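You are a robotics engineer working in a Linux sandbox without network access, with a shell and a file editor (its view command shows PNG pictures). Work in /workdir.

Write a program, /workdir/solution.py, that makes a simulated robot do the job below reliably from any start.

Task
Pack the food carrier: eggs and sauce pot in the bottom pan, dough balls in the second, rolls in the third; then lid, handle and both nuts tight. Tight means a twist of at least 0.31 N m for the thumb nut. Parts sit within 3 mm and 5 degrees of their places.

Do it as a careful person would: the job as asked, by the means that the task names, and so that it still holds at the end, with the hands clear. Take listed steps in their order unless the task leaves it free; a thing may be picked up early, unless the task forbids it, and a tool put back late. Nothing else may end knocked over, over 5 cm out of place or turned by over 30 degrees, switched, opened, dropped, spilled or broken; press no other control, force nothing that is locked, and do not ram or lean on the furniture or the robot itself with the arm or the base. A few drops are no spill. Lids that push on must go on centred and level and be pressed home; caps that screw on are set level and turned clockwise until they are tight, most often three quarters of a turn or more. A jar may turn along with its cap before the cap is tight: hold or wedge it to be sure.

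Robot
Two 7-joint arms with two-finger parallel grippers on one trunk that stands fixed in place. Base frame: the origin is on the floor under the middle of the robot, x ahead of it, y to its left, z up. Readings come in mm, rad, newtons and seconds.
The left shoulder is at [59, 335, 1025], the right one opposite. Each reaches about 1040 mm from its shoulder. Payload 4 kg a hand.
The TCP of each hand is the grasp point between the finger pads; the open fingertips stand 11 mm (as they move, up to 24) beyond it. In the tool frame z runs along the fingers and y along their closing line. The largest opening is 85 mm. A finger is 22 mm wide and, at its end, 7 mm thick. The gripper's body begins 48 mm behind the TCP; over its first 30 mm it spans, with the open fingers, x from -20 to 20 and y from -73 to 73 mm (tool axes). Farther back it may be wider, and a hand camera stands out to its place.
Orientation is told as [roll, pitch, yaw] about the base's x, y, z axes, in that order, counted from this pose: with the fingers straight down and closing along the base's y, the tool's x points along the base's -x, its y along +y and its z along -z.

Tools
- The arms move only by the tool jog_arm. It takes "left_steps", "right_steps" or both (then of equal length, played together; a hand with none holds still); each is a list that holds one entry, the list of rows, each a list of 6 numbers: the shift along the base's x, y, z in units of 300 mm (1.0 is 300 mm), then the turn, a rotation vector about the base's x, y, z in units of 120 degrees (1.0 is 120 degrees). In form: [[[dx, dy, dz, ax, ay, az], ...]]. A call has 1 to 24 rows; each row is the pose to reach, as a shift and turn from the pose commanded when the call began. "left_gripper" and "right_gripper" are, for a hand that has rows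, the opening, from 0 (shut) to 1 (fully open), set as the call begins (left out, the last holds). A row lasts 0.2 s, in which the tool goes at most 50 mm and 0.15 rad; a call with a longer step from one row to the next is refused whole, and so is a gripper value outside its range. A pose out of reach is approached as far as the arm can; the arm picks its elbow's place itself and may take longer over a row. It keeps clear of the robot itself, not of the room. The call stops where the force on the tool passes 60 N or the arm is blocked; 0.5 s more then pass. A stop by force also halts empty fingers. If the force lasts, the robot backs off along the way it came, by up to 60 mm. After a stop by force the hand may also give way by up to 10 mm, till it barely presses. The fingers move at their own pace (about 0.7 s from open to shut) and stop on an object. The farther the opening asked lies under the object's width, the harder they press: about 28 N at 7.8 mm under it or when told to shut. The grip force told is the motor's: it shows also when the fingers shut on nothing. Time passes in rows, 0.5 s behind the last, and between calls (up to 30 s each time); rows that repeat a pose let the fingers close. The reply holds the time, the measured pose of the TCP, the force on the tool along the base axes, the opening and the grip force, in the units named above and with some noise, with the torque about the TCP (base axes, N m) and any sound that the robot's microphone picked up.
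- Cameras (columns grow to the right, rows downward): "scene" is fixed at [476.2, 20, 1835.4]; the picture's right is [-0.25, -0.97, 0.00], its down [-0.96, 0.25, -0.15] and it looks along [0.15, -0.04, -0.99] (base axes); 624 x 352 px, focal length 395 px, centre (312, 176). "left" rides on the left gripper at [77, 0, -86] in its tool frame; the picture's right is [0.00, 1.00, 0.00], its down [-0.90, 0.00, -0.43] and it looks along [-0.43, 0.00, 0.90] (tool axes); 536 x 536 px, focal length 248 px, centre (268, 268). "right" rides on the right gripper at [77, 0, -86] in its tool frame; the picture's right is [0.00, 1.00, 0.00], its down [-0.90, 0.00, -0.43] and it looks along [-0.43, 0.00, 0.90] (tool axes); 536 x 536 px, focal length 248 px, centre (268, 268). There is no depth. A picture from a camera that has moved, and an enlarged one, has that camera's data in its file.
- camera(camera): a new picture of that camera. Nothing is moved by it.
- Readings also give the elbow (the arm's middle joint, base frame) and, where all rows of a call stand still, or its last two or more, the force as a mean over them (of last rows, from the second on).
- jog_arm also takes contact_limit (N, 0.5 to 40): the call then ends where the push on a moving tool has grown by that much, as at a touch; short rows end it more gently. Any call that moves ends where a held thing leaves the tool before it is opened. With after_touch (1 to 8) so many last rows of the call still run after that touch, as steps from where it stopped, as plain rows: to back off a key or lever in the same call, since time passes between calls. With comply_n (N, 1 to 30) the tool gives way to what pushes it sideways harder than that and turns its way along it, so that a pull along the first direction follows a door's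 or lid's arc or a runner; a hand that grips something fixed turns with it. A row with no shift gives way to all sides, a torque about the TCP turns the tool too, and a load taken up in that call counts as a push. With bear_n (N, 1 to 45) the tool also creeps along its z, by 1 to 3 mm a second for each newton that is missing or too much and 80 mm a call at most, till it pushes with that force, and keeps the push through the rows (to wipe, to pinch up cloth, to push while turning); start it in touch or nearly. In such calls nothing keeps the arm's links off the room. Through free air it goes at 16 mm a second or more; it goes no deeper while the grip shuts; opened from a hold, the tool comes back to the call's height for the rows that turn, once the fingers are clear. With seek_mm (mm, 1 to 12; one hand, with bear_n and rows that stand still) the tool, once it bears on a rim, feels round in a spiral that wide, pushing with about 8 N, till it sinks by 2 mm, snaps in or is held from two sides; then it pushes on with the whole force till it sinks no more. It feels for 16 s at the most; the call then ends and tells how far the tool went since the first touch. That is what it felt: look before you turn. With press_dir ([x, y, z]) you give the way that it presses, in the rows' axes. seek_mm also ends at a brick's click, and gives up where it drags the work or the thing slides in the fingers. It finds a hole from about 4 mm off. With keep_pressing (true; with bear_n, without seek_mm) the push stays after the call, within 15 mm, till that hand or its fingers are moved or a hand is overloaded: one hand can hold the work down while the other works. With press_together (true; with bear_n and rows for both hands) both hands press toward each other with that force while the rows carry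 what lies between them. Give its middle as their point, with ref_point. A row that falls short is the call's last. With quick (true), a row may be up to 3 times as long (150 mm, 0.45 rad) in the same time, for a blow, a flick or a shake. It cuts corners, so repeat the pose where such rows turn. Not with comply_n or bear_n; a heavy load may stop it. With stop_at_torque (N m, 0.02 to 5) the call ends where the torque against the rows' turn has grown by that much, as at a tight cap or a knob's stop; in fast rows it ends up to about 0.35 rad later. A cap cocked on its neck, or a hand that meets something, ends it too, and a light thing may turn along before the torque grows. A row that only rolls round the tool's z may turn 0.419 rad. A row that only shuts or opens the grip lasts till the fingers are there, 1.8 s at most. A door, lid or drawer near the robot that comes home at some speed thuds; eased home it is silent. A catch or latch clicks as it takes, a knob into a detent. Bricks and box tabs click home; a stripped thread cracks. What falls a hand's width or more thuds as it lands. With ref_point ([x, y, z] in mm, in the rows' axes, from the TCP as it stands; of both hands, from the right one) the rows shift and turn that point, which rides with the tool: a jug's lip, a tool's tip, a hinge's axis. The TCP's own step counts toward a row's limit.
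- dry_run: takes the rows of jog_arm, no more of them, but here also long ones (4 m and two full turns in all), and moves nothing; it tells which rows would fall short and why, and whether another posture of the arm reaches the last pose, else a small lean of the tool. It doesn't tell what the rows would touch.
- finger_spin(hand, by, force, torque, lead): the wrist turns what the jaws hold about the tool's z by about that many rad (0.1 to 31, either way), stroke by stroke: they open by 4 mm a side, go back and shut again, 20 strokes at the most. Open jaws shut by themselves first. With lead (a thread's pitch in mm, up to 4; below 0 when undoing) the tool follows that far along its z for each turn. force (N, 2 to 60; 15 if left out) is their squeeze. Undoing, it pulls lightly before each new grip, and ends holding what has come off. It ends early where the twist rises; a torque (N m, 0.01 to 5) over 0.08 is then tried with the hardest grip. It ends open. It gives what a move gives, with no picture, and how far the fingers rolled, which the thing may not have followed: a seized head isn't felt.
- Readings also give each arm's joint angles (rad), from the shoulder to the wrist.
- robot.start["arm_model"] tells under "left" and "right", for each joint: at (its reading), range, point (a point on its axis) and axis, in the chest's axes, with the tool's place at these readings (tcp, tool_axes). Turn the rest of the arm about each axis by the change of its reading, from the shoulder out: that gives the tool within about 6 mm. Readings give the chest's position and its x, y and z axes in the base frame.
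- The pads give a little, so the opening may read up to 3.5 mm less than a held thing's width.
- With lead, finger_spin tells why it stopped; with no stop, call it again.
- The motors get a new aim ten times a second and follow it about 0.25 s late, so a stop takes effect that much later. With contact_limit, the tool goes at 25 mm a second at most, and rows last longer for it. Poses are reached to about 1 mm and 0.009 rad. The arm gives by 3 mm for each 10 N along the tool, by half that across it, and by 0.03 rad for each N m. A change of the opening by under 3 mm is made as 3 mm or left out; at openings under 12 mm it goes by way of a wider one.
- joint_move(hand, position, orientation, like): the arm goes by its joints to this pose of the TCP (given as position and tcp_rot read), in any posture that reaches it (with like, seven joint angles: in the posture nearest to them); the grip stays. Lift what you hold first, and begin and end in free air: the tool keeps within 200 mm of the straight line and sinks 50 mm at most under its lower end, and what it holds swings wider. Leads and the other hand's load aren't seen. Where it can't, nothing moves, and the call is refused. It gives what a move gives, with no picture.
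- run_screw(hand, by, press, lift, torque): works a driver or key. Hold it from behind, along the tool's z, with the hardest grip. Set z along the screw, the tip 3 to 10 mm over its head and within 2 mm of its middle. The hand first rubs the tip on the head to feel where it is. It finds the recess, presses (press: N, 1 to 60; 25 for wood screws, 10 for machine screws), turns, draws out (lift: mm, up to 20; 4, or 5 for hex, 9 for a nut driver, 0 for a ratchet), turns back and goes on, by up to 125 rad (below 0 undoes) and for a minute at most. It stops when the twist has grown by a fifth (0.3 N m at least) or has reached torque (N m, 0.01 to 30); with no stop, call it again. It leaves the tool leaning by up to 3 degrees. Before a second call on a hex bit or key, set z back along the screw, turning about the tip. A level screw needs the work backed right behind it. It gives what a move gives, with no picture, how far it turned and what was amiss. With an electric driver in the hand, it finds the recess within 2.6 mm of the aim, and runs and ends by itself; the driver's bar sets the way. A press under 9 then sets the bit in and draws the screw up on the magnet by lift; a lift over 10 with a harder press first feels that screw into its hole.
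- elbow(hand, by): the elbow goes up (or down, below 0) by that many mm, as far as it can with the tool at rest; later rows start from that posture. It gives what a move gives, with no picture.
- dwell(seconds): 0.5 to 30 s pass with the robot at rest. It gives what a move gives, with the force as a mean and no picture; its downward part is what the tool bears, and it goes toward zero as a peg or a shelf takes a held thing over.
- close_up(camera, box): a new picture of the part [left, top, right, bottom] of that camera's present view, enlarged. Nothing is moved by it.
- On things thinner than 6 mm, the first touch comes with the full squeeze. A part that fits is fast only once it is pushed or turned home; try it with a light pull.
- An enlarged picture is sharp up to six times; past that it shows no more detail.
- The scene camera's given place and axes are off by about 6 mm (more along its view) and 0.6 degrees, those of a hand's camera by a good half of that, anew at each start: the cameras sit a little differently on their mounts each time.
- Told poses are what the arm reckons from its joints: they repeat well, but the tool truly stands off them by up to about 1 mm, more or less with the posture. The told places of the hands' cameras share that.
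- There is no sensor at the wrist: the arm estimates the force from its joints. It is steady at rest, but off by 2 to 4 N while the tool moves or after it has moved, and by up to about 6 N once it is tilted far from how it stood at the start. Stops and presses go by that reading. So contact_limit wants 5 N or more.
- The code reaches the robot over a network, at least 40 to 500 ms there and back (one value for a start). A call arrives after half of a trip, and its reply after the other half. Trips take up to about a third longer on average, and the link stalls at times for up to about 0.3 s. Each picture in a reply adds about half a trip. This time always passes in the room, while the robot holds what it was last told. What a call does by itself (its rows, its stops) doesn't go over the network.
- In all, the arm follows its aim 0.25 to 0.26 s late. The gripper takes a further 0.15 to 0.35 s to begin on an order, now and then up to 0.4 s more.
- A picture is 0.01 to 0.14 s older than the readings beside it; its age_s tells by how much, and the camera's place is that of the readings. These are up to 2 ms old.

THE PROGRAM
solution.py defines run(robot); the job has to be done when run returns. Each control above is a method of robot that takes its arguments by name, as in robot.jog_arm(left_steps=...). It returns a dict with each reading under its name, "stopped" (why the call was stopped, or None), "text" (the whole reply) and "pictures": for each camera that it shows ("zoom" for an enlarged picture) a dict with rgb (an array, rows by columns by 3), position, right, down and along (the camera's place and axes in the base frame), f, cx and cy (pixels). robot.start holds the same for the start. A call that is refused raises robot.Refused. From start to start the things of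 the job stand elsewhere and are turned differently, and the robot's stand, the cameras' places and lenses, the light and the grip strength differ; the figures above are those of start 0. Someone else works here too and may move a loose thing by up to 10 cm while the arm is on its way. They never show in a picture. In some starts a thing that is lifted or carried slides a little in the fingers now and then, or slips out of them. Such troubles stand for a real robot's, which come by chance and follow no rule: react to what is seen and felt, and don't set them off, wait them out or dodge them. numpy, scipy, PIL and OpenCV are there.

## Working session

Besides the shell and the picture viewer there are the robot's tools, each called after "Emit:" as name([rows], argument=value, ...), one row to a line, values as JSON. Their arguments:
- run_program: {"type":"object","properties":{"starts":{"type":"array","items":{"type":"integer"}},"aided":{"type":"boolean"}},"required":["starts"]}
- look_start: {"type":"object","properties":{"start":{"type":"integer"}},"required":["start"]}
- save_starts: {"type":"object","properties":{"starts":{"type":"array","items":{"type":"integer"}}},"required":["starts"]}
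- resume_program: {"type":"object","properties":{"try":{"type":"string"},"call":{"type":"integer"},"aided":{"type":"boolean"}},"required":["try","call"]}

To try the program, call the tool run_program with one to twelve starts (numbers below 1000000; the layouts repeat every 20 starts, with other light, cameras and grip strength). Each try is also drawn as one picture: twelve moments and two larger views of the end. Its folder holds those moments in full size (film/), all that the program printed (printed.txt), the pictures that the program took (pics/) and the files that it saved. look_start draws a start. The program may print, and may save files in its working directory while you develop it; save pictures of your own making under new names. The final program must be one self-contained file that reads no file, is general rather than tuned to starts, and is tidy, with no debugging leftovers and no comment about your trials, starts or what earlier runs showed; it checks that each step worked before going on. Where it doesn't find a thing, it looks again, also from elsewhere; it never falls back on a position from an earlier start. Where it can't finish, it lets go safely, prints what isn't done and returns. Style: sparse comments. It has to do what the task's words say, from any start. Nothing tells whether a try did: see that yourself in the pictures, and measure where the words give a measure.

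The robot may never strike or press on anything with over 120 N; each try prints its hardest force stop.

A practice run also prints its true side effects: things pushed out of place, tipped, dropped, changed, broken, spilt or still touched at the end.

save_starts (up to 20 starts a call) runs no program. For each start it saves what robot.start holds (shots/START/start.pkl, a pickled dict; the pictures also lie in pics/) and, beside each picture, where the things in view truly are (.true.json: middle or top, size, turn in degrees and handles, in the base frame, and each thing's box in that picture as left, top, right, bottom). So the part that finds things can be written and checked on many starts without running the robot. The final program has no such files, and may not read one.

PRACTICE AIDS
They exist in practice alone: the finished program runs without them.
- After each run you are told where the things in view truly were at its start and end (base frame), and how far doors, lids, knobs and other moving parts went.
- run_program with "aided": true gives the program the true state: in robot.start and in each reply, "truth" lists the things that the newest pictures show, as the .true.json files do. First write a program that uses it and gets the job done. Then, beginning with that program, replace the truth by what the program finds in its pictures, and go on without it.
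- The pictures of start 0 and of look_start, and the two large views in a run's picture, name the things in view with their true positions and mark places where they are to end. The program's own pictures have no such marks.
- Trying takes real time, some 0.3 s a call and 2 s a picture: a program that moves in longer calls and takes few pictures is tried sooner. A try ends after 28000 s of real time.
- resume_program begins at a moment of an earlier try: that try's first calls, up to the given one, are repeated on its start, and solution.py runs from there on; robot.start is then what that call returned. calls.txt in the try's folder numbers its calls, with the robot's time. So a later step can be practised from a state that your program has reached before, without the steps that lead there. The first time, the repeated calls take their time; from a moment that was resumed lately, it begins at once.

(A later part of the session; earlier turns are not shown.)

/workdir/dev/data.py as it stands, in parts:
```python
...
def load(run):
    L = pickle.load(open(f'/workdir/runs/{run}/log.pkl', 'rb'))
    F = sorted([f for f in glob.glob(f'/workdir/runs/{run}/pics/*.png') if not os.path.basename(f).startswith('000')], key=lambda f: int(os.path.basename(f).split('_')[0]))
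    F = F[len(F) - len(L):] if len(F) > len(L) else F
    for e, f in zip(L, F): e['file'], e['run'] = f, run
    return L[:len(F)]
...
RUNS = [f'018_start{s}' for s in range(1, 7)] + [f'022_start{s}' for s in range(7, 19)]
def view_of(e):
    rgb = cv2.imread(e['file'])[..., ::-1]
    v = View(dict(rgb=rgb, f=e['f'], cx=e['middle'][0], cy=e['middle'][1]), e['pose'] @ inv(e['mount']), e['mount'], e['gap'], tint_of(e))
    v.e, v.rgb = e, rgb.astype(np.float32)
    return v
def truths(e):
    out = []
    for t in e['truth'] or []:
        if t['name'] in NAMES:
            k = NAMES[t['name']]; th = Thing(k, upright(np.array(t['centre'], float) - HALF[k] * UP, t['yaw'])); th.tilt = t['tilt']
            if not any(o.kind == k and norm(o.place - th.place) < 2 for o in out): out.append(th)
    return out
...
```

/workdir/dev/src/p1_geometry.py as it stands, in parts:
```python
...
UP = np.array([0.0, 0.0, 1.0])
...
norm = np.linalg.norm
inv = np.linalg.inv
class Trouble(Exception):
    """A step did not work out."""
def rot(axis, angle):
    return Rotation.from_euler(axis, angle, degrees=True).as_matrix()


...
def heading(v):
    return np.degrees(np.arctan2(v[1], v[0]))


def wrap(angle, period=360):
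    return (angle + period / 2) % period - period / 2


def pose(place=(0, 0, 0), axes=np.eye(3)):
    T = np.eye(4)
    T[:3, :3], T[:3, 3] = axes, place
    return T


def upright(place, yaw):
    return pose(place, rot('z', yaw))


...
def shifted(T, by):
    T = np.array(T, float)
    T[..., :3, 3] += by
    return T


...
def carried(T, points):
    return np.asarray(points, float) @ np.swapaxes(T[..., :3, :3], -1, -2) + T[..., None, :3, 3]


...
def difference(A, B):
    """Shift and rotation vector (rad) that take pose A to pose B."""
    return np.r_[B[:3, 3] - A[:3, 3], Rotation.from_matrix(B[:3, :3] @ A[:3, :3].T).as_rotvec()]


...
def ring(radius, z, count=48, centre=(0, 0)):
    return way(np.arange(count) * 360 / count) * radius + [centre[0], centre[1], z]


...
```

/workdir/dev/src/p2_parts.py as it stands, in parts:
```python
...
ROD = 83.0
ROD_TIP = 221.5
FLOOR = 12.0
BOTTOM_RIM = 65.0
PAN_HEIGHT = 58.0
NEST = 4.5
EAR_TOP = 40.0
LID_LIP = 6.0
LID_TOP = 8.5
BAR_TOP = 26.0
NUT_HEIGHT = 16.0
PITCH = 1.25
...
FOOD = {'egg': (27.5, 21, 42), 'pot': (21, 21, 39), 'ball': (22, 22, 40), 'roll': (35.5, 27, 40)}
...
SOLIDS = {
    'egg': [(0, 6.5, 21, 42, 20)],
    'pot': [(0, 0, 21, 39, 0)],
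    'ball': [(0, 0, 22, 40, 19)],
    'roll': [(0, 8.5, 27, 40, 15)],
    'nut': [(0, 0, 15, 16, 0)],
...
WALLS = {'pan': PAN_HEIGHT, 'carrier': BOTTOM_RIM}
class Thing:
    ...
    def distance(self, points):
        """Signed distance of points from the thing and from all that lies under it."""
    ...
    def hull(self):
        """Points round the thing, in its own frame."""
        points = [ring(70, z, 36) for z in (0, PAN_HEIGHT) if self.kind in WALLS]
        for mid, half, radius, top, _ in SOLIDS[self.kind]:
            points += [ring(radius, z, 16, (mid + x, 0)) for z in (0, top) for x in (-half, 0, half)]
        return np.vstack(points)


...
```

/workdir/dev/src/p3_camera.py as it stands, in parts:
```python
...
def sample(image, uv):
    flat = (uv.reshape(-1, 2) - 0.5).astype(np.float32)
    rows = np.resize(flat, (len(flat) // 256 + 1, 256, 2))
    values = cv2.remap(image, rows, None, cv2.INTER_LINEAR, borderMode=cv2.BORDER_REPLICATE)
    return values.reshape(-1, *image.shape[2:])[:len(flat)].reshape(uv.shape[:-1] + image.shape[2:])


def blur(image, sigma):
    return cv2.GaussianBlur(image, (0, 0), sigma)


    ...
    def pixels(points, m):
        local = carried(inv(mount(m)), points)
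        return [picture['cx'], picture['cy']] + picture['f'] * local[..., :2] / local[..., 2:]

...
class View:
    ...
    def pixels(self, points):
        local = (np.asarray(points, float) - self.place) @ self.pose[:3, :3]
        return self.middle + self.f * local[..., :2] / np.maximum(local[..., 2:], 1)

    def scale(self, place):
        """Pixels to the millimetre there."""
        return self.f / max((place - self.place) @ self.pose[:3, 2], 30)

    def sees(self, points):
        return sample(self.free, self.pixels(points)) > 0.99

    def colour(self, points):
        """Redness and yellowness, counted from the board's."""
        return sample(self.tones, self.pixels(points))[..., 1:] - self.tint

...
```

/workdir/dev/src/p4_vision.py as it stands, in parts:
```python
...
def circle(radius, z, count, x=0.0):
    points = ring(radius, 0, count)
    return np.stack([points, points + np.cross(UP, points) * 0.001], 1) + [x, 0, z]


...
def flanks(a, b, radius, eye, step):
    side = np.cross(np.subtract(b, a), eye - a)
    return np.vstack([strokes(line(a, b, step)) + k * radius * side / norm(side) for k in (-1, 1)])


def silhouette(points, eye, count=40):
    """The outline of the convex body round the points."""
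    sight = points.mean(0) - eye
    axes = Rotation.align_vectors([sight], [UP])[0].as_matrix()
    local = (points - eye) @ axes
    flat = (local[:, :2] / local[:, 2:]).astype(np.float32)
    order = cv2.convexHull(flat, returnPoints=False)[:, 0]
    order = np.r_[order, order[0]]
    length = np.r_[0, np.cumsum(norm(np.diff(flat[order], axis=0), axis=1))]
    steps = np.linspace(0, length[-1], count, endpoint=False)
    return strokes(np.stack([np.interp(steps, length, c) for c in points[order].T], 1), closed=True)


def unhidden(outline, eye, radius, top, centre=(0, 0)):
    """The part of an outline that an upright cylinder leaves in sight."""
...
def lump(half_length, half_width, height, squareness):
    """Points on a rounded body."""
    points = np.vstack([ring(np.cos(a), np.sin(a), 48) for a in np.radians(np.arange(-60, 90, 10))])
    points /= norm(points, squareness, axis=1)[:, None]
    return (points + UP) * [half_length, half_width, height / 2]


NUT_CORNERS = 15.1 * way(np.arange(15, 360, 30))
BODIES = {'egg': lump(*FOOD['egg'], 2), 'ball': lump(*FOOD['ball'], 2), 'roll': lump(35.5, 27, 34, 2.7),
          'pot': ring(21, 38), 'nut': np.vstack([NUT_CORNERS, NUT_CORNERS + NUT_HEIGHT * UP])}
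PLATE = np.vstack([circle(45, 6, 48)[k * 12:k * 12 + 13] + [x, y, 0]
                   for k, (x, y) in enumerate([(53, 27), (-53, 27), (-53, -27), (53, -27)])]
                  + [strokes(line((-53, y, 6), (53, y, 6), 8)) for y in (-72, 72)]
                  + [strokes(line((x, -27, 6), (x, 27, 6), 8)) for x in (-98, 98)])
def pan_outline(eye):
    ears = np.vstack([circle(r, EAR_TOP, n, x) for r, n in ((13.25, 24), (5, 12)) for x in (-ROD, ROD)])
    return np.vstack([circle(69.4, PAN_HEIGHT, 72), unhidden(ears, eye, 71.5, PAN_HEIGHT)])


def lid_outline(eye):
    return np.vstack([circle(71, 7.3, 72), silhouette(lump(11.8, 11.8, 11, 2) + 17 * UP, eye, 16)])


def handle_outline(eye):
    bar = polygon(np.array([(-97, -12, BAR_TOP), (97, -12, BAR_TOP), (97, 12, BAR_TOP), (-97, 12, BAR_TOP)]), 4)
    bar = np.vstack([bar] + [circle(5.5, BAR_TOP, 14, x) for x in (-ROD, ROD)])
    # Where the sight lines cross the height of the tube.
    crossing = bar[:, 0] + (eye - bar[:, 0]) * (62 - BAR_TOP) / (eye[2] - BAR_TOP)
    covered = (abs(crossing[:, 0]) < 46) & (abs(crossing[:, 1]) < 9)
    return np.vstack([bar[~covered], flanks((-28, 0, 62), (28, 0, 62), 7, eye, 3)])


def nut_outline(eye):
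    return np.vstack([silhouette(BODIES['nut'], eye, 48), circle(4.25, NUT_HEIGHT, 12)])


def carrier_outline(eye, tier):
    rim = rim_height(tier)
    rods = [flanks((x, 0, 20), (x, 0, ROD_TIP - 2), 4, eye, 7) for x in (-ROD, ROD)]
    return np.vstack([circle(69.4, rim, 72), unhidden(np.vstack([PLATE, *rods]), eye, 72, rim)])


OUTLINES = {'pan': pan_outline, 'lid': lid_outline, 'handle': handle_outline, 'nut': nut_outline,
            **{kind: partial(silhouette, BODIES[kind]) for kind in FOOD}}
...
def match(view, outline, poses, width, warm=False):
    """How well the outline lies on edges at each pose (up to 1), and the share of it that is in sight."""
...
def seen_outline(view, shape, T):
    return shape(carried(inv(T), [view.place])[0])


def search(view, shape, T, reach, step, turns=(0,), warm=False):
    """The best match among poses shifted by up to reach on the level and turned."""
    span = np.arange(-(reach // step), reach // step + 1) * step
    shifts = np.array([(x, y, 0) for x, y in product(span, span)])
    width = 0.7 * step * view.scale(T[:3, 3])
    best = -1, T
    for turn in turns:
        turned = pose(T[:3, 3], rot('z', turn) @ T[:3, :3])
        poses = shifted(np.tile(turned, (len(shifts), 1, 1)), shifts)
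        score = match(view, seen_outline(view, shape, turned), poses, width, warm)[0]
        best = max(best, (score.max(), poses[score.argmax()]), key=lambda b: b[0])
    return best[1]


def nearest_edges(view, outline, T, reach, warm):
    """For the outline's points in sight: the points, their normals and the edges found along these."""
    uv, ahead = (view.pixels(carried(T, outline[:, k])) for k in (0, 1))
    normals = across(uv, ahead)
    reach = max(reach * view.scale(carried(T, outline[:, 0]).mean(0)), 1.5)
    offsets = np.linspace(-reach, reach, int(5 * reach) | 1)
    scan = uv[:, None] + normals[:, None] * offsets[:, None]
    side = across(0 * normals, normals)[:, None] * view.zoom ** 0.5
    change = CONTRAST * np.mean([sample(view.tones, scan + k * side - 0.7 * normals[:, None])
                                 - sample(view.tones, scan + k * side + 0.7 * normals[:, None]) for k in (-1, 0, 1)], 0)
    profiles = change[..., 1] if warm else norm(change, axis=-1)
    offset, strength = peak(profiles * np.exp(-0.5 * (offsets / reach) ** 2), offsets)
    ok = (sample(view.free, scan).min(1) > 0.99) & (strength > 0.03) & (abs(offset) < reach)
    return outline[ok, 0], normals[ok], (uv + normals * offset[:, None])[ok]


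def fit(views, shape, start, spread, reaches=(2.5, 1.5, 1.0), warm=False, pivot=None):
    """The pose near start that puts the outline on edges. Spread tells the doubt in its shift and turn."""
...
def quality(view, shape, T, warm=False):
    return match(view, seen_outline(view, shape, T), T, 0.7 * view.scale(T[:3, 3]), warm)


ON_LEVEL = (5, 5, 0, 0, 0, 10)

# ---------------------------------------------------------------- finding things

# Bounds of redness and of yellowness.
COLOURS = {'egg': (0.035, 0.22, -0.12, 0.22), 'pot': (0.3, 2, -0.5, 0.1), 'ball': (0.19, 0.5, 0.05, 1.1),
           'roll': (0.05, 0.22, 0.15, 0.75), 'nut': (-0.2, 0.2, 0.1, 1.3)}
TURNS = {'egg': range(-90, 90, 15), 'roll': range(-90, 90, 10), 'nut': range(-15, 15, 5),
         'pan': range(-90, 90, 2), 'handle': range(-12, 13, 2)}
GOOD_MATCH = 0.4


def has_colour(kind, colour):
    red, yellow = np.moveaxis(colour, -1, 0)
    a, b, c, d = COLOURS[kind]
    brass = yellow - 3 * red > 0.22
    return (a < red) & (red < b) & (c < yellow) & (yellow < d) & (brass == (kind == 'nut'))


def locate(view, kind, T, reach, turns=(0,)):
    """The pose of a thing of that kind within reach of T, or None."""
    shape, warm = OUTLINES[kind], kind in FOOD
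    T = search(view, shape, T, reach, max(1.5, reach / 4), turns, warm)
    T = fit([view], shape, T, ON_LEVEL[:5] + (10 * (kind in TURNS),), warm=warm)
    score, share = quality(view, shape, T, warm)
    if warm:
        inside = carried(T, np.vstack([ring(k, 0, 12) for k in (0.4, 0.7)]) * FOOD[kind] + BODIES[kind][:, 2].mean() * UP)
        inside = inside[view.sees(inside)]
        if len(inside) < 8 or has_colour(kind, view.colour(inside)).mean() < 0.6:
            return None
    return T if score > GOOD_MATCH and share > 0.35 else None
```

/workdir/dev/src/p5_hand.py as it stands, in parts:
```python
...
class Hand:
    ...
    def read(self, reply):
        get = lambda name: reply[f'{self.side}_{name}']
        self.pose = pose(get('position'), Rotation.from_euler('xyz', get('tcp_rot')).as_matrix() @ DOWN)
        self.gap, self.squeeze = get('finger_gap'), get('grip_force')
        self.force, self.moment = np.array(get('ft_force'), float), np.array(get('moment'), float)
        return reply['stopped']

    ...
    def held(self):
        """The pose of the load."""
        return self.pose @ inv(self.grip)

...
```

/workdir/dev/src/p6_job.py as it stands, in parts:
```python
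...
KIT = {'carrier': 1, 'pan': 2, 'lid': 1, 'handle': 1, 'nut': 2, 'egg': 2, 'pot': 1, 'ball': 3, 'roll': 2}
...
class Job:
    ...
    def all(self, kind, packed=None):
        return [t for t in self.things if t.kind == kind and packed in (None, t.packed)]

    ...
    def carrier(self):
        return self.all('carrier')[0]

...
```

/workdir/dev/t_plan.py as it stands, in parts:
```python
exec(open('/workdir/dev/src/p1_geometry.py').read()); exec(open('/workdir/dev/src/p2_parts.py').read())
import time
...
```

View /workdir/tmp/a.png

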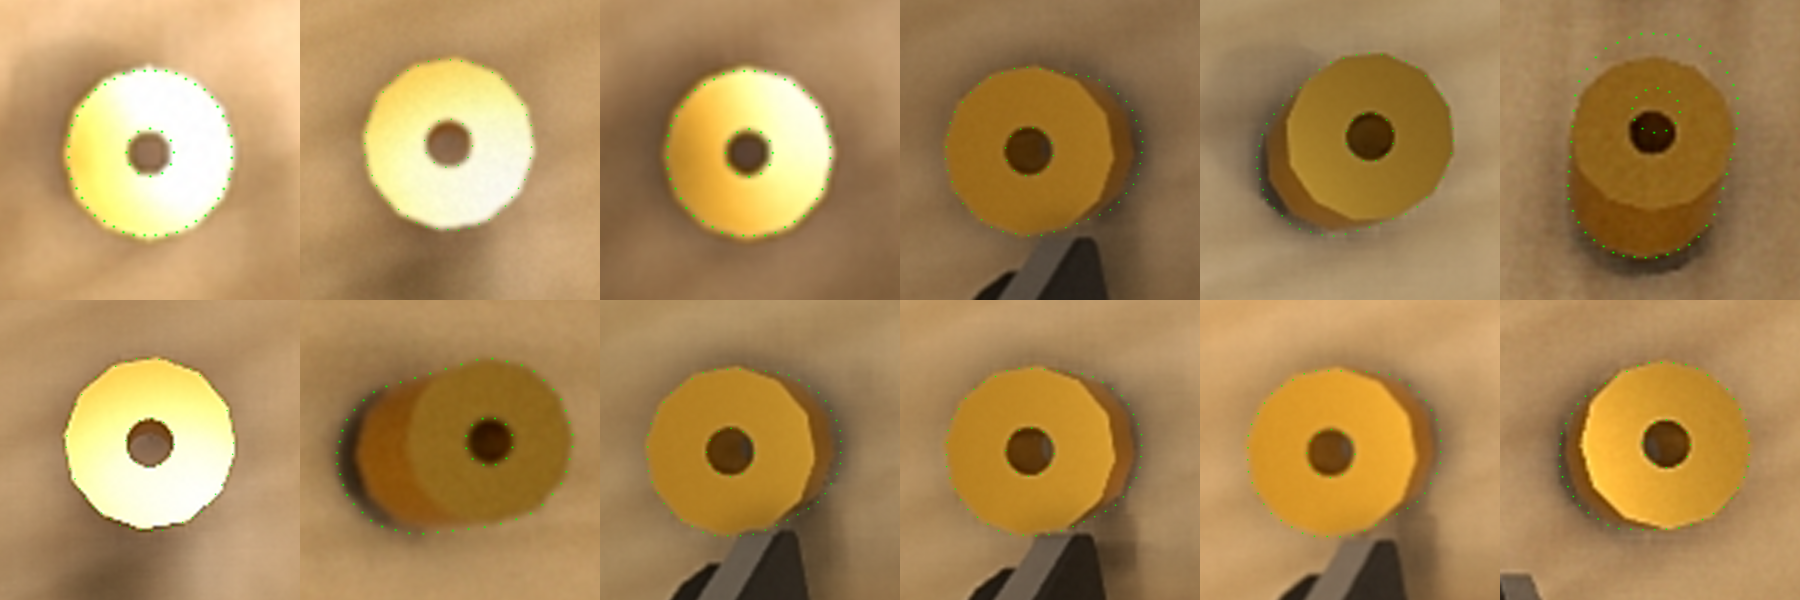

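View /workdir/tmp/b.png

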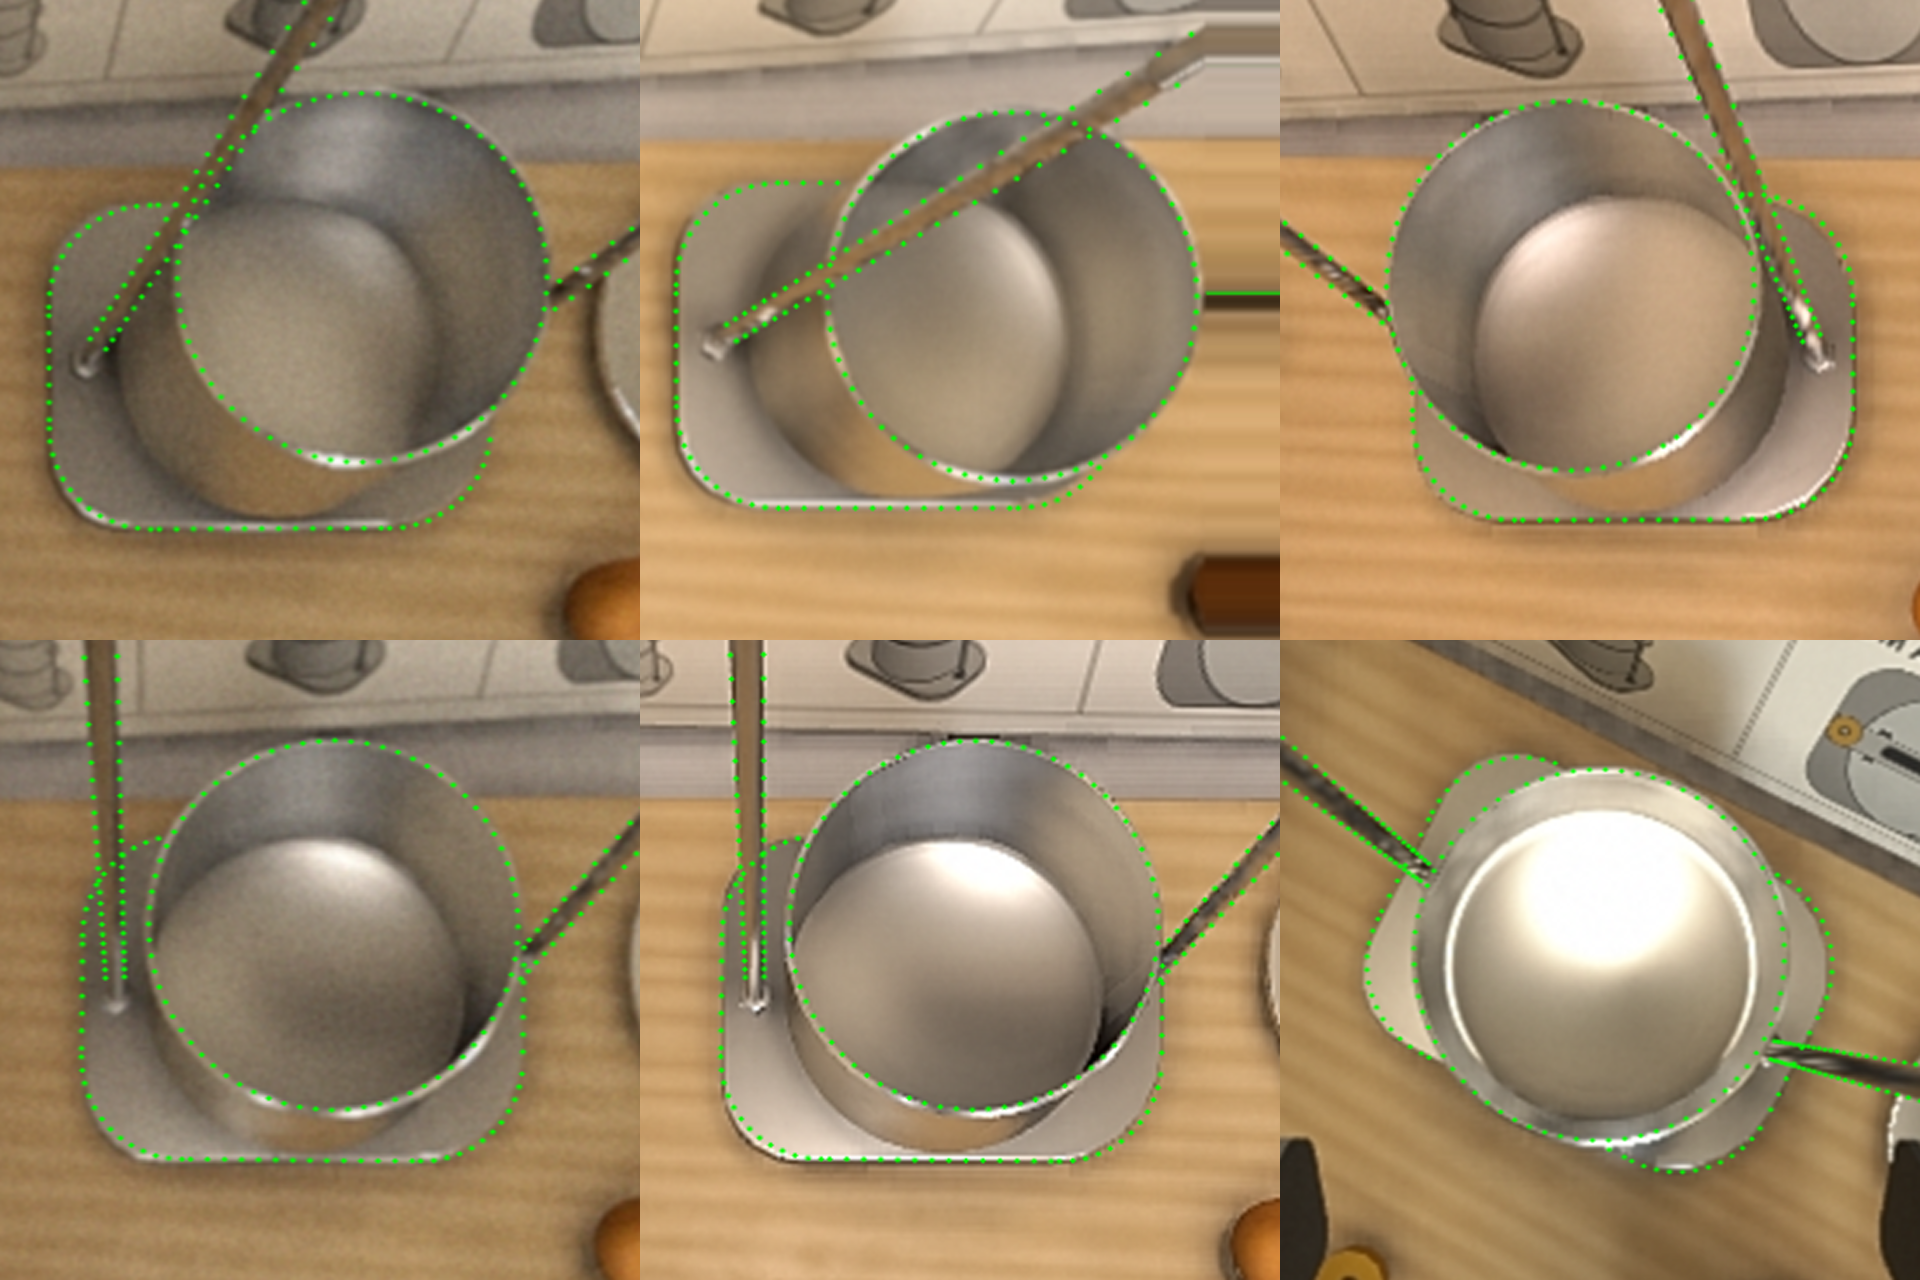

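```bash
cd /workdir/dev/src; python3 - <<'E'
s=open('p4_vision.py').read()
s=s.replace("NUT_CORNERS = 15.1 *","NUT_CORNERS = 15.3 *")
s=s.replace("np.vstack([NUT_CORNERS, NUT_CORNERS + NUT_HEIGHT * UP])","np.vstack([NUT_CORNERS + 4.5 * UP, NUT_CORNERS + NUT_HEIGHT * UP])")
s=s.replace("circle(4.25, NUT_HEIGHT, 12)","circle(4.1, NUT_HEIGHT, 16)")
s=s.replace("circle(69.4, PAN_HEIGHT, 72)","circle(RIM, PAN_HEIGHT, 72)").replace("((13.25, 24), (5, 12))","((13.2, 24), (4.7, 16))")
s=s.replace("circle(71, 7.3, 72), silhouette(lump(11.8, 11.8, 11, 2) + 17 * UP, eye, 16)","circle(LID_RIM, LID_LIP + 1, 72), silhouette(KNOB, eye, 20)")
s=s.replace("circle(5.5, BAR_TOP, 14, x)","circle(5, BAR_TOP, 16, x)").replace("flanks((-28, 0, 62), (28, 0, 62), 7, eye, 3)","flanks((-28, 0, TUBE), (28, 0, TUBE), 6.6, eye, 3)").replace("(62 - BAR_TOP)","(TUBE - BAR_TOP)")
s=s.replace("PLATE = np","KNOB = lump(12, 12, 11, 2) + 17 * UP\nPLATE = np")
a=s.index('def carrier_outline'); b=s.index('OUTLINES =')
s=s[:a]+'''def carrier_outline(radius, rim, eye):
    rods = [flanks((x, 0, 20), (x, 0, ROD_TIP - 2), 3.5, eye, 7) for x in (-ROD, ROD)]
    return np.vstack([circle(radius, rim, 72), unhidden(np.vstack([PLATE, *rods]), eye, 72, rim)])


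def tip_outline(rods, eye):
    parts = []
    for x in rods:
        body = np.vstack([ring(3.1, ROD_TIP, centre=(x, 0)), ring(4, ROD_TIP - 1.5, centre=(x, 0)),
                          ring(4, ROD_TIP - 16, centre=(x, 0))])
        outer = silhouette(body, eye, 50)
        parts += [outer[outer[:, 0, 2] > ROD_TIP - 14], circle(3.1, ROD_TIP, 24, x)]
    return np.vstack(parts)


'''+s[b:]
a=s.index('def search('); b=s.index('def nearest_edges')
s=s[:a]+'''def search(view, shape, T, reach, step, turns=(0,), warm=False, focus=(0, 0, 0)):
    """The best match among poses shifted by up to reach on the level and turned."""
    span = np.arange(-(reach // step), reach // step + 1) * step
    shifts = np.array([(x, y, 0) for x, y in product(span, span)])
    width = 0.7 * step * view.scale(carried(T, [focus])[0])
    best = -1, T
    for turn in turns:
        turned = pose(T[:3, 3], rot('z', turn) @ T[:3, :3])
        poses = shifted(np.tile(turned, (len(shifts), 1, 1)), shifts)
        score = match(view, seen_outline(view, shape, turned), poses, width, warm)[0]
        best = max(best, (score.max(), poses[score.argmax()]), key=lambda b: b[0])
    return best[1]


'''+s[b:]
s=s.replace('''    sight = points.mean(0) - eye
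    axes = Rotation.align_vectors([sight], [UP])[0].as_matrix()
    local = (points - eye) @ axes
''','''    sight = points.mean(0) - eye
    side = np.cross(sight, [0, 1, 0])
    local = (points - eye) @ np.stack([side, np.cross(sight, side) / norm(sight), sight], 1)
''')
a=s.index('ON_LEVEL =')
s=s[:a]+'''# ---------------------------------------------------------------- finding things

# Bounds of redness and of yellowness.
COLOURS = {'egg': (0.03, 0.21, -0.12, 0.2), 'pot': (0.28, 2, -0.5, 0.1), 'ball': (0.18, 0.5, 0.05, 1.1),
           'roll': (0.045, 0.2, 0.14, 0.7), 'nut': (-0.2, 0.2, 0.05, 1.3)}
TURNS = {'egg': range(-90, 90, 15), 'roll': range(-90, 90, 12), 'nut': range(-15, 15, 6),
         'pan': range(-90, 90, 3), 'handle': range(-12, 13, 3)}
GOOD_MATCH = 0.5
CELL = 4.0
TABLE = np.stack(np.meshgrid(np.arange(400, 950, CELL), np.arange(-700, 700, CELL), [0.0]), -1)[:, :, 0]


def has_colour(kind, colour):
    red, yellow = np.moveaxis(colour, -1, 0)
    a, b, c, d = COLOURS[kind]
    brass = yellow - 3 * red > 0.2
    return (a < red) & (red < b) & (c < yellow) & (yellow < d) & (brass == (kind == 'nut'))


def locate(view, kind, T, reach, turns=(0,)):
    """How well a thing of that kind matches within reach of T, and its pose there."""
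    shape, warm = OUTLINES[kind], kind in FOOD
    T = search(view, shape, T, reach, 2 if reach < 10 else 3, turns, warm)
    T = fit([view], shape, T, (5, 5, 0, 0, 0, 10 * (kind in TURNS)), warm=warm)
    score, share = quality(view, shape, T, warm)
    if warm:
        inside = np.vstack([ring(k, 0, 12) for k in (0.4, 0.7)]) * FOOD[kind] + BODIES[kind][:, 2].mean() * UP
        inside = carried(T, inside)
        score *= (has_colour(kind, view.colour(inside)) | ~view.sees(inside)).mean() > 0.55
    return score * (share > 0.35), T


def refit(thing, view):
    """The thing's pose, if it is still about where it was."""
    score, T = locate(view, thing.kind, thing.pose, 6, TURNS['nut'] if thing.kind == 'nut' else (0,))
    return T if score > GOOD_MATCH else None


def in_plain_view(view, thing, things):
    points = carried(thing.pose, seen_outline(view, OUTLINES[thing.kind], thing.pose))
    clear = points[view.sees(points[:, 0])]
    for other in things:
        if other is not thing and other.kind in WALLS:
            clear = unhidden(clear, view.place, 72, other.place[2] + WALLS[other.kind], other.place[:2])
    sight = view.place - thing.place
    return len(clear) > (0.8 if thing.kind in BODIES else 0.5) * len(points) and norm(sight[:2]) < 0.9 * sight[2]


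def summits(scores, places, least, apart, most=6):
    """The places of the highest scores."""
    scores, found = scores.copy(), []
    while scores.max() > least and len(found) < most:
        found.append(places.reshape(-1, 3)[scores.argmax()])
        scores[norm(places - found[-1], axis=-1) < apart] = -1
    return found


def round_things(view, radius, z):
    """Scores for a level circle round each place of the table."""
    places = TABLE[view.sees(TABLE + z * UP)]
    poses = shifted(np.tile(pose(z * UP), (len(places), 1, 1)), places)
    width = 0.7 * CELL * view.f / (view.place[2] - z)
    return match(view, circle(radius, 0, 24), poses, width)[0], places


def guesses(view, kind, places):
    """Poses where a thing of that kind may stand, among a grid of places."""
    level = places[0, 0, 2]
    if kind in ('pan', 'lid'):
        scores, places = round_things(view, *((RIM, level + PAN_HEIGHT) if kind == 'pan' else (LID_RIM, level + LID_LIP)))
        return [pose(p + level * UP) for p in summits(scores, places, 0.35, 40)]
    if kind == 'handle':
        tube = places + TUBE * UP
        light, seen = sample(view.tones, view.pixels(tube))[..., 0], view.sees(tube)
        count, labels = cv2.connectedComponents(((light < np.median(light[seen]) - 0.55) & seen).astype(np.uint8))
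        blobs = [b for b in (places[labels == i] for i in range(1, count)) if 400 < len(b) * CELL ** 2 < 4000]
        return [upright(b.mean(0), heading(np.linalg.svd(b - b.mean(0), False)[2][0])) for b in blobs]
    middle = places + BODIES[kind][:, 2].mean() * UP
    scores = blur((has_colour(kind, view.colour(middle)) & view.sees(middle)).astype(np.float32),
                  0.6 * SOLIDS[kind][0][2] / CELL)
    return [pose(p) for p in summits(scores, places, 0.35, 1.6 * SOLIDS[kind][0][2])]


def distinct(found, others=()):
    """Of scored things, the best that do not stand in each other's place."""
    kept = []
    for score, thing in sorted(found, key=lambda f: -f[0]):
        middle = (thing.place + 2 * UP)[None]
        if score > GOOD_MATCH and all(t.distance(middle)[0] > 7 and norm((t.place - thing.place)[:2]) > 30
                                      for t in [*kept, *others]):
            kept.append(thing)
    return kept


def on_board(view, thing):
    around = ring(np.abs(thing.hull()[:, 1]).max() + 18, 0, 24) + thing.place
    return (norm(view.colour(around) * CONTRAST[1:], axis=1) < 0.17).mean() > 0.2


def find_things(views, kinds, level, others):
    """Things of these kinds that stand on the board, besides the others."""
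    found = []
    for view, kind in product(views, kinds):
        for T in guesses(view, kind, TABLE + level * UP):
            if all(norm(T[:3, 3] - t.place) > (60 if t.kind in WALLS else 20) for t in others):
                score, T = locate(view, kind, T, {'handle': 18, 'pan': 4}.get(kind, 6), TURNS.get(kind, (0,)))
                thing = Thing(kind, T)
                if in_plain_view(view, thing, others) and on_board(view, thing):
                    found.append((score, thing))
    return distinct(found, others)


def find_packed_food(view, floor, kinds):
    span = np.arange(-68, 69, CELL)
    places = np.stack(np.meshgrid(span, span, [0.0]), -1)[:, :, 0] + floor[:3, 3]
    found = []
    for kind in set(kinds):
        for T in guesses(view, kind, places):
            score, T = locate(view, kind, T, 9, TURNS.get(kind, (0,)))
            if norm(T[:3, 3] - floor[:3, 3]) < 53:
                found.append((score, Thing(kind, T)))
    return distinct(found)


# ---------------------------------------------------------------- measuring the carrier and its parts

def spot_carrier(views, top, levels):
    """Looks for the carrier all over the table. Top is the radius and height of its top rim."""
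    shape, rims = partial(carrier_outline, *top), []
    for view, level in product(views, levels):
        scores, places = round_things(view, top[0], level + top[1])
        rims += [(scores[(places == p).all(1)][0], view, p + level * UP) for p in summits(scores, places, 0.3, 40, 3)]
    best = GOOD_MATCH, None
    spread = (5, 5, 10 * (len(levels) > 1), 0, 0)
    for _, view, place in sorted(rims, key=lambda r: -r[0])[:8]:
        T = fit([view], lambda eye: circle(*top, 72), pose(place), (*spread, 0), (4, 3, 2))
        T = fit([view], shape, search(view, shape, T, 3, 3, range(-90, 90, 2)), (*spread, 5))
        best = max(best, (quality(view, shape, T)[0], T), key=lambda b: b[0])
    if best[1] is None:
        raise Trouble('the carrier is not to be seen')
    return fit(views, shape, best[1], (*spread, 5), (4, 3, 2, 1.5))


def find_carrier(view, carrier, top):
    shape = partial(carrier_outline, *top)
    T = fit([view], shape, search(view, shape, carrier.pose, 6, 2, (-4, -2, 0, 2, 4)), (5, 5, 0, 0, 0, 5))
    if quality(view, shape, T)[0] < GOOD_MATCH:
        T = spot_carrier([view], top, [carrier.place[2]])
    return upright(T[:3, 3], carrier.yaw + wrap(heading(T[:3, 0]) - carrier.yaw, 180))


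def board_tint(view, carrier):
    around = carried(carrier.pose, np.vstack([ring(r, 0, 90) for r in range(115, 200, 10)]))
    colours = view.colour(around[view.sees(around)]) + view.tint
    alike = norm((colours[:, None] - colours) * CONTRAST[1:], axis=2) < 0.1
    warm = colours[:, 1] > np.percentile(colours[:, 1], 40)
    return np.median(colours[alike[(alike.sum(1) * warm).argmax()]], 0)


def find_rods(views, carrier):
    """The carrier's pose from enlarged pictures of its two rod tips."""
    tips = []
    for view, x in zip(views, (-ROD, ROD)):
        T = search(view, partial(tip_outline, [x]), carrier.pose, 4, 0.4, focus=(x, 0, ROD_TIP))
        tips.append(carried(T, [(x, 0, 0)])[0])
    shape = partial(tip_outline, (-ROD, ROD))
    T = upright(np.mean(tips, 0), heading(tips[1] - tips[0]))
    T = fit(views, shape, T, (3, 3, 3, 0, 0, 2), (1.5, 1, 0.6, 0.4))
    return T


def fit_held(views, load, held, tool):
    """The pose of the load in the fingers, where it may have turned or slid."""
    shape, view = OUTLINES[load.kind], views[-1]
    slips = np.array([tool @ pose((x, 0, z), rot('y', angle)) @ inv(tool) @ held
                      for x, z, angle in product(range(-6, 7, 2), range(-6, 7, 3), range(-12, 13, 2))])
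    scores = match(view, seen_outline(view, shape, held), slips, 1.2 * view.scale(held[:3, 3]))[0]
    T = slips[(scores - 0.003 * norm(slips[:, :3, 3] - held[:3, 3], axis=1)).argmax()]
    return fit(views, shape, T, (3, 3, 3, 2, 2, 2), (3, 2, 1.5, 1, 0.7), pivot=tool[:3, 3])


def fit_nut(view, T, spread):
    T = search(view, nut_outline, T, 6, 1.5, focus=NUT_HEIGHT * UP)
    T = fit([view], nut_outline, T, (*spread[:5], 0), (2, 1.2))
    T = search(view, nut_outline, T, 0, 0.3, range(-15, 15, 2), focus=NUT_HEIGHT * UP)
    return fit([view], nut_outline, T, spread, (0.8, 0.5, 0.4), pivot=carried(T, [NUT_HEIGHT * UP])[0])
'''
open('p4_vision.py','w').write(s)
s=open('p2_parts.py').read()
s=s.replace("BOTTOM_RIM = 65.0","RIM = 69.8\nBOTTOM_RIM = 65.5").replace("LID_LIP = 6.0","LID_RIM = 71.3\nLID_LIP = 6.0").replace("BAR_TOP = 26.0","BAR_TOP = 26.0\nTUBE = 61.5").replace("NEST = 4.5","NEST = 4.8")
open('p2_parts.py','w').write(s)
E
cd /workdir; cat > dev/t_find.py <<'E'
exec(open('/workdir/dev/data.py').read())
import collections
def err(t,T):
    d=difference(t.pose,T); per={'nut':30,'pot':1e-3,'ball':1e-3,'lid':1e-3}.get(t.kind,180)
    return np.r_[d[:2],wrap(heading(T[:3,0])-t.yaw,per)]
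E_=collections.defaultdict(list)
for run in RUNS[int(sys.argv[1])::int(sys.argv[2])]:
    L=load(run); V=[view_of(e) for e in L[:2]]; t0=time.process_time()
    C=Thing('carrier',spot_carrier(V,(RIM,BOTTOM_RIM),range(660,780,15))); t1=time.process_time()
    tn=[board_tint(v,C)-v.tint for v in V]
    for v,t in zip(V,tn): v.tint=v.tint+t
    F=find_things(V,[k for k in KIT if k!='carrier'],C.place[2],[C]); t2=time.process_time()
    TR=truths(dict(truth=L[0]['truth']+L[1]['truth'])); out=[]
    for t in TR:
        if t.kind=='carrier': continue
        m=[f for f in F if f.kind==t.kind and norm((f.place-t.place)[:2])<15]
        if m: F.remove(m[0]); E_[t.kind].append(err(t,m[0].pose))
        else: out.append(f'MISS {t.kind} {t.place}')
    print(run,C.place,round(C.yaw,1),np.ravel(tn),out,[('FALSE',f.kind,f.place) for f in F],round(t1-t0,1),round(t2-t1,1),flush=True)
for k,e in E_.items(): e=np.array(e); print(k,len(e),'mean',e.mean(0),'sd',e.std(0),'max',abs(e).max(0))
E
export OMP_NUM_THREADS=1 OPENBLAS_NUM_THREADS=1; (python3 dev/t_find.py 0 2 > tmp/o1 2>&1 & python3 dev/t_find.py 1 2 > tmp/o2 2>&1; wait); cat tmp/o1 tmp/o2
```

```text
Traceback (most recent call last):
  File "/workdir/dev/t_find.py", line 9, in <module>
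    C=Thing('carrier',spot_carrier(V,(RIM,BOTTOM_RIM),range(660,780,15))); t1=time.process_time()
                      ~~~~~~~~~~~~^^^^^^^^^^^^^^^^^^^^^^^^^^^^^^^^^^^^^^
  File "/workdir/dev/src/p4_vision.py", line 320, in spot_carrier
    raise Trouble('the carrier is not to be seen')
Trouble: the carrier is not to be seen
Traceback (most recent call last):
  File "/workdir/dev/t_find.py", line 9, in <module>
    C=Thing('carrier',spot_carrier(V,(RIM,BOTTOM_RIM),range(660,780,15))); t1=time.process_time()
                      ~~~~~~~~~~~~^^^^^^^^^^^^^^^^^^^^^^^^^^^^^^^^^^^^^^
  File "/workdir/dev/src/p4_vision.py", line 320, in spot_carrier
    raise Trouble('the carrier is not to be seen')
Trouble: the carrier is not to be seen
```

```bash
cd /workdir; cat > tmp/a.py <<'E'
exec(open('/workdir/dev/data.py').read())
L=load('018_start1'); V=[view_of(e) for e in L[:2]]
top=(RIM,BOTTOM_RIM)
for v in V:
  for level in range(690,780,15):
    s,p=round_things(v,RIM,level+65)
    print(level,[(round(float(s[(p==q).all(1)][0]),2),q[:2].tolist()) for q in summits(s,p,.3,40,4)])
shape=partial(carrier_outline,*top)
v=V[0]
T=fit([v], lambda eye: circle(*top, 72), pose((788,40,735)), (5,5,10,0,0,0), (4, 3, 2)); print(T[:3,3])
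T=search(v, shape, T, 3, 3, range(-90, 90, 2)); print(T[:3,3],heading(T[:3,0]),quality(v,shape,T))
T = fit([v], shape, T, (5,5,10,0,0, 5)); print(T[:3,3],heading(T[:3,0]),quality(v,shape,T))
E
python3 tmp/a.py
```

```text
690 [(0.7, [780.0, 52.0]), (0.67, [624.0, 300.0]), (0.59, [780.0, 304.0]), (0.53, [944.0, 112.0])]
705 [(0.84, [636.0, 308.0]), (0.72, [400.0, 188.0]), (0.67, [812.0, 308.0]), (0.63, [768.0, 60.0])]
720 [(0.89, [632.0, 304.0]), (0.88, [400.0, 188.0]), (0.82, [796.0, 36.0]), (0.81, [800.0, 304.0])]
735 [(0.89, [404.0, 188.0]), (0.85, [784.0, 44.0]), (0.83, [628.0, 304.0]), (0.66, [788.0, 304.0])]
750 [(0.88, [412.0, 188.0]), (0.6, [776.0, 56.0]), (0.58, [620.0, 304.0]), (0.56, [896.0, 160.0])]
765 [(0.91, [416.0, 188.0]), (0.6, [884.0, 168.0]), (0.58, [760.0, 292.0]), (0.57, [884.0, 128.0])]
690 [(0.81, [788.0, -180.0]), (0.62, [444.0, 128.0]), (0.59, [948.0, -128.0]), (0.58, [804.0, 68.0])]
705 [(0.73, [800.0, 56.0]), (0.68, [776.0, -184.0]), (0.63, [448.0, 84.0]), (0.63, [940.0, -136.0])]
720 [(0.85, [792.0, 44.0]), (0.85, [400.0, -188.0]), (0.67, [928.0, -144.0]), (0.62, [880.0, -572.0])]
735 [(0.88, [400.0, -188.0]), (0.7, [780.0, 32.0]), (0.62, [912.0, -148.0]), (0.61, [868.0, -564.0])]
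750 [(0.88, [408.0, -188.0]), (0.62, [856.0, -552.0]), (0.61, [768.0, 24.0]), (0.59, [456.0, 52.0])]
765 [(0.91, [416.0, -188.0]), (0.68, [848.0, -540.0]), (0.66, [460.0, 40.0]), (0.66, [460.0, -68.0])]
[792.48  37.08 725.62]
[789.48  40.08 725.62] -89.99999999999999 (np.float64(0.7518452784009819), np.float32(0.825))
[788.8   41.23 728.88] -89.62837918014029 (np.float64(0.7895456119131272), np.float32(0.8208333))
```

```bash
cd /workdir; python3 - <<'E'
s=open('dev/src/p4_vision.py').read()
s=s.replace("    return match(view, circle(radius, 0, 24), poses, width)[0], places","    score, share = match(view, circle(radius, 0, 24), poses, width)\n    return score * np.minimum(share / 0.75, 1), places")
s=s.replace("[:8]:","[:12]:").replace("np.arange(400, 950, CELL)","np.arange(460, 950, CELL)")
open('dev/src/p4_vision.py','w').write(s)
E
cat > dev/par.sh <<'E'
#!/bin/bash
export OMP_NUM_THREADS=1 OPENBLAS_NUM_THREADS=1; cd /workdir
f=$1; shift
python3 $f 0 2 "$@" > tmp/o1 2>&1 & python3 $f 1 2 "$@" > tmp/o2 2>&1; wait; cat tmp/o1 tmp/o2
E
chmod +x dev/par.sh; dev/par.sh dev/t_find.py
```

```text
018_start1 [788.91  40.34 727.35] -89.9 [ 0.    0.01 -0.   -0.01] [] [] 5.9 4.0
018_start3 [788.52  40.61 727.45] -89.3 [ 0.    0.   -0.   -0.01] [] [('FALSE', 'egg', array([839.99, 412.28, 727.45]))] 5.6 4.1
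018_start5 [789.87  39.86 727.11] -90.0 [ 0.01  0.01  0.   -0.01] [] [] 6.0 3.5
022_start7 [789.59  40.62 728.05] -89.0 [ 0.    0.01 -0.   -0.01] [] [] 5.8 3.8
022_start9 [787.99  40.9  728.35] -89.9 [ 0.    0.01 -0.   -0.01] [] [] 5.5 3.0
022_start11 [790.06  40.21 725.84] -89.8 [ 0.    0.01 -0.   -0.  ] [] [] 5.3 3.5
022_start13 [790.93  41.76 727.42] -89.4 [ 0.01  0.01  0.01 -0.  ] [] [] 5.2 3.1
022_start15 [788.18  41.06 727.41] -89.1 [ 0.01  0.    0.   -0.01] [] [] 5.8 4.1
022_start17 [789.36  40.2  727.28] -89.7 [ 0.    0.01 -0.   -0.01] [] [] 5.7 3.3
pan 18 mean [ 0.65 -0.58 -0.06] sd [0.98 0.7  0.12] max [2.13 1.41 0.34]
egg 18 mean [-0.09  0.16 -6.  ] sd [1.02 0.67 1.49] max [1.61 1.31 9.13]
pot 9 mean [ 0.2  -0.04 -0.  ] sd [0.9  0.54 0.  ] max [1.72 1.24 0.  ]
ball 27 mean [-1.84 -1.56  0.  ] sd [1.16 0.86 0.  ] max [3.93 3.1  0.  ]
roll 18 mean [ 0.91 -1.01  1.03] sd [1.5  0.65 1.47] max [3.79 2.28 3.91]
lid 9 mean [ 0.87 -0.4  -0.  ] sd [1.7 0.6 0. ] max [3.55 1.43 0.  ]
handle 9 mean [ 0.61 -1.11 -0.05] sd [0.88 0.71 0.13] max [1.55 2.21 0.22]
nut 18 mean [ 0.79 -0.44 -3.23] sd [ 0.86  0.82 10.38] max [ 2.04  2.09 14.74]
018_start2 [789.67  41.41 727.71] -89.8 [ 0.    0.01 -0.   -0.01] [] [] 6.0 3.7
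018_start4 [789.39  39.81 729.47] -89.9 [ 0.01  0.01 -0.   -0.01] [] [] 6.0 4.1
018_start6 [790.21  41.   729.05] -89.7 [ 0.01  0.02  0.   -0.  ] [] [] 5.7 4.7
022_start8 [788.99  41.36 725.03] -89.7 [ 0.    0.01 -0.   -0.01] [] [] 5.3 3.7
022_start10 [789.2   41.62 726.65] -89.4 [ 0.    0.01 -0.   -0.  ] [] [] 5.7 3.8
022_start12 [788.78  39.4  726.45] -89.9 [ 0.    0.   -0.   -0.01] [] [] 5.5 3.4
022_start14 [789.01  41.22 726.87] -89.2 [ 0.    0.    0.   -0.01] [] [] 5.3 3.3
022_start16 [788.37  41.56 726.59] -88.9 [ 0.    0.   -0.   -0.01] [] [] 6.0 3.7
022_start18 [790.17  40.55 727.5 ] -89.5 [ 0.01  0.    0.   -0.01] [] [('FALSE', 'egg', array([840.66, 415.12, 727.5 ]))] 5.2 4.2
pan 18 mean [ 0.49 -0.54  0.03] sd [1.12 0.87 0.2 ] max [2.55 2.56 0.43]
egg 18 mean [-0.06  0.39 -4.43] sd [0.91 0.76 2.85] max [ 1.92  1.36 11.67]
pot 9 mean [ 0.16 -0.04 -0.  ] sd [0.82 0.44 0.  ] max [1.59 1.14 0.  ]
ball 27 mean [-1.77 -1.38  0.  ] sd [0.92 0.83 0.  ] max [3.56 3.43 0.  ]
roll 18 mean [ 0.88 -0.95  0.46] sd [1.06 0.5  1.95] max [3.58 1.93 5.07]
lid 9 mean [ 0.85 -0.17 -0.  ] sd [0.94 0.53 0.  ] max [2.38 0.91 0.  ]
handle 9 mean [ 0.03 -1.11 -0.03] sd [0.9  0.95 0.19] max [1.62 3.09 0.38]
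nut 18 mean [ 0.64 -0.66  0.29] sd [ 0.98  0.84 10.05] max [ 2.56  2.01 14.8 ]
```

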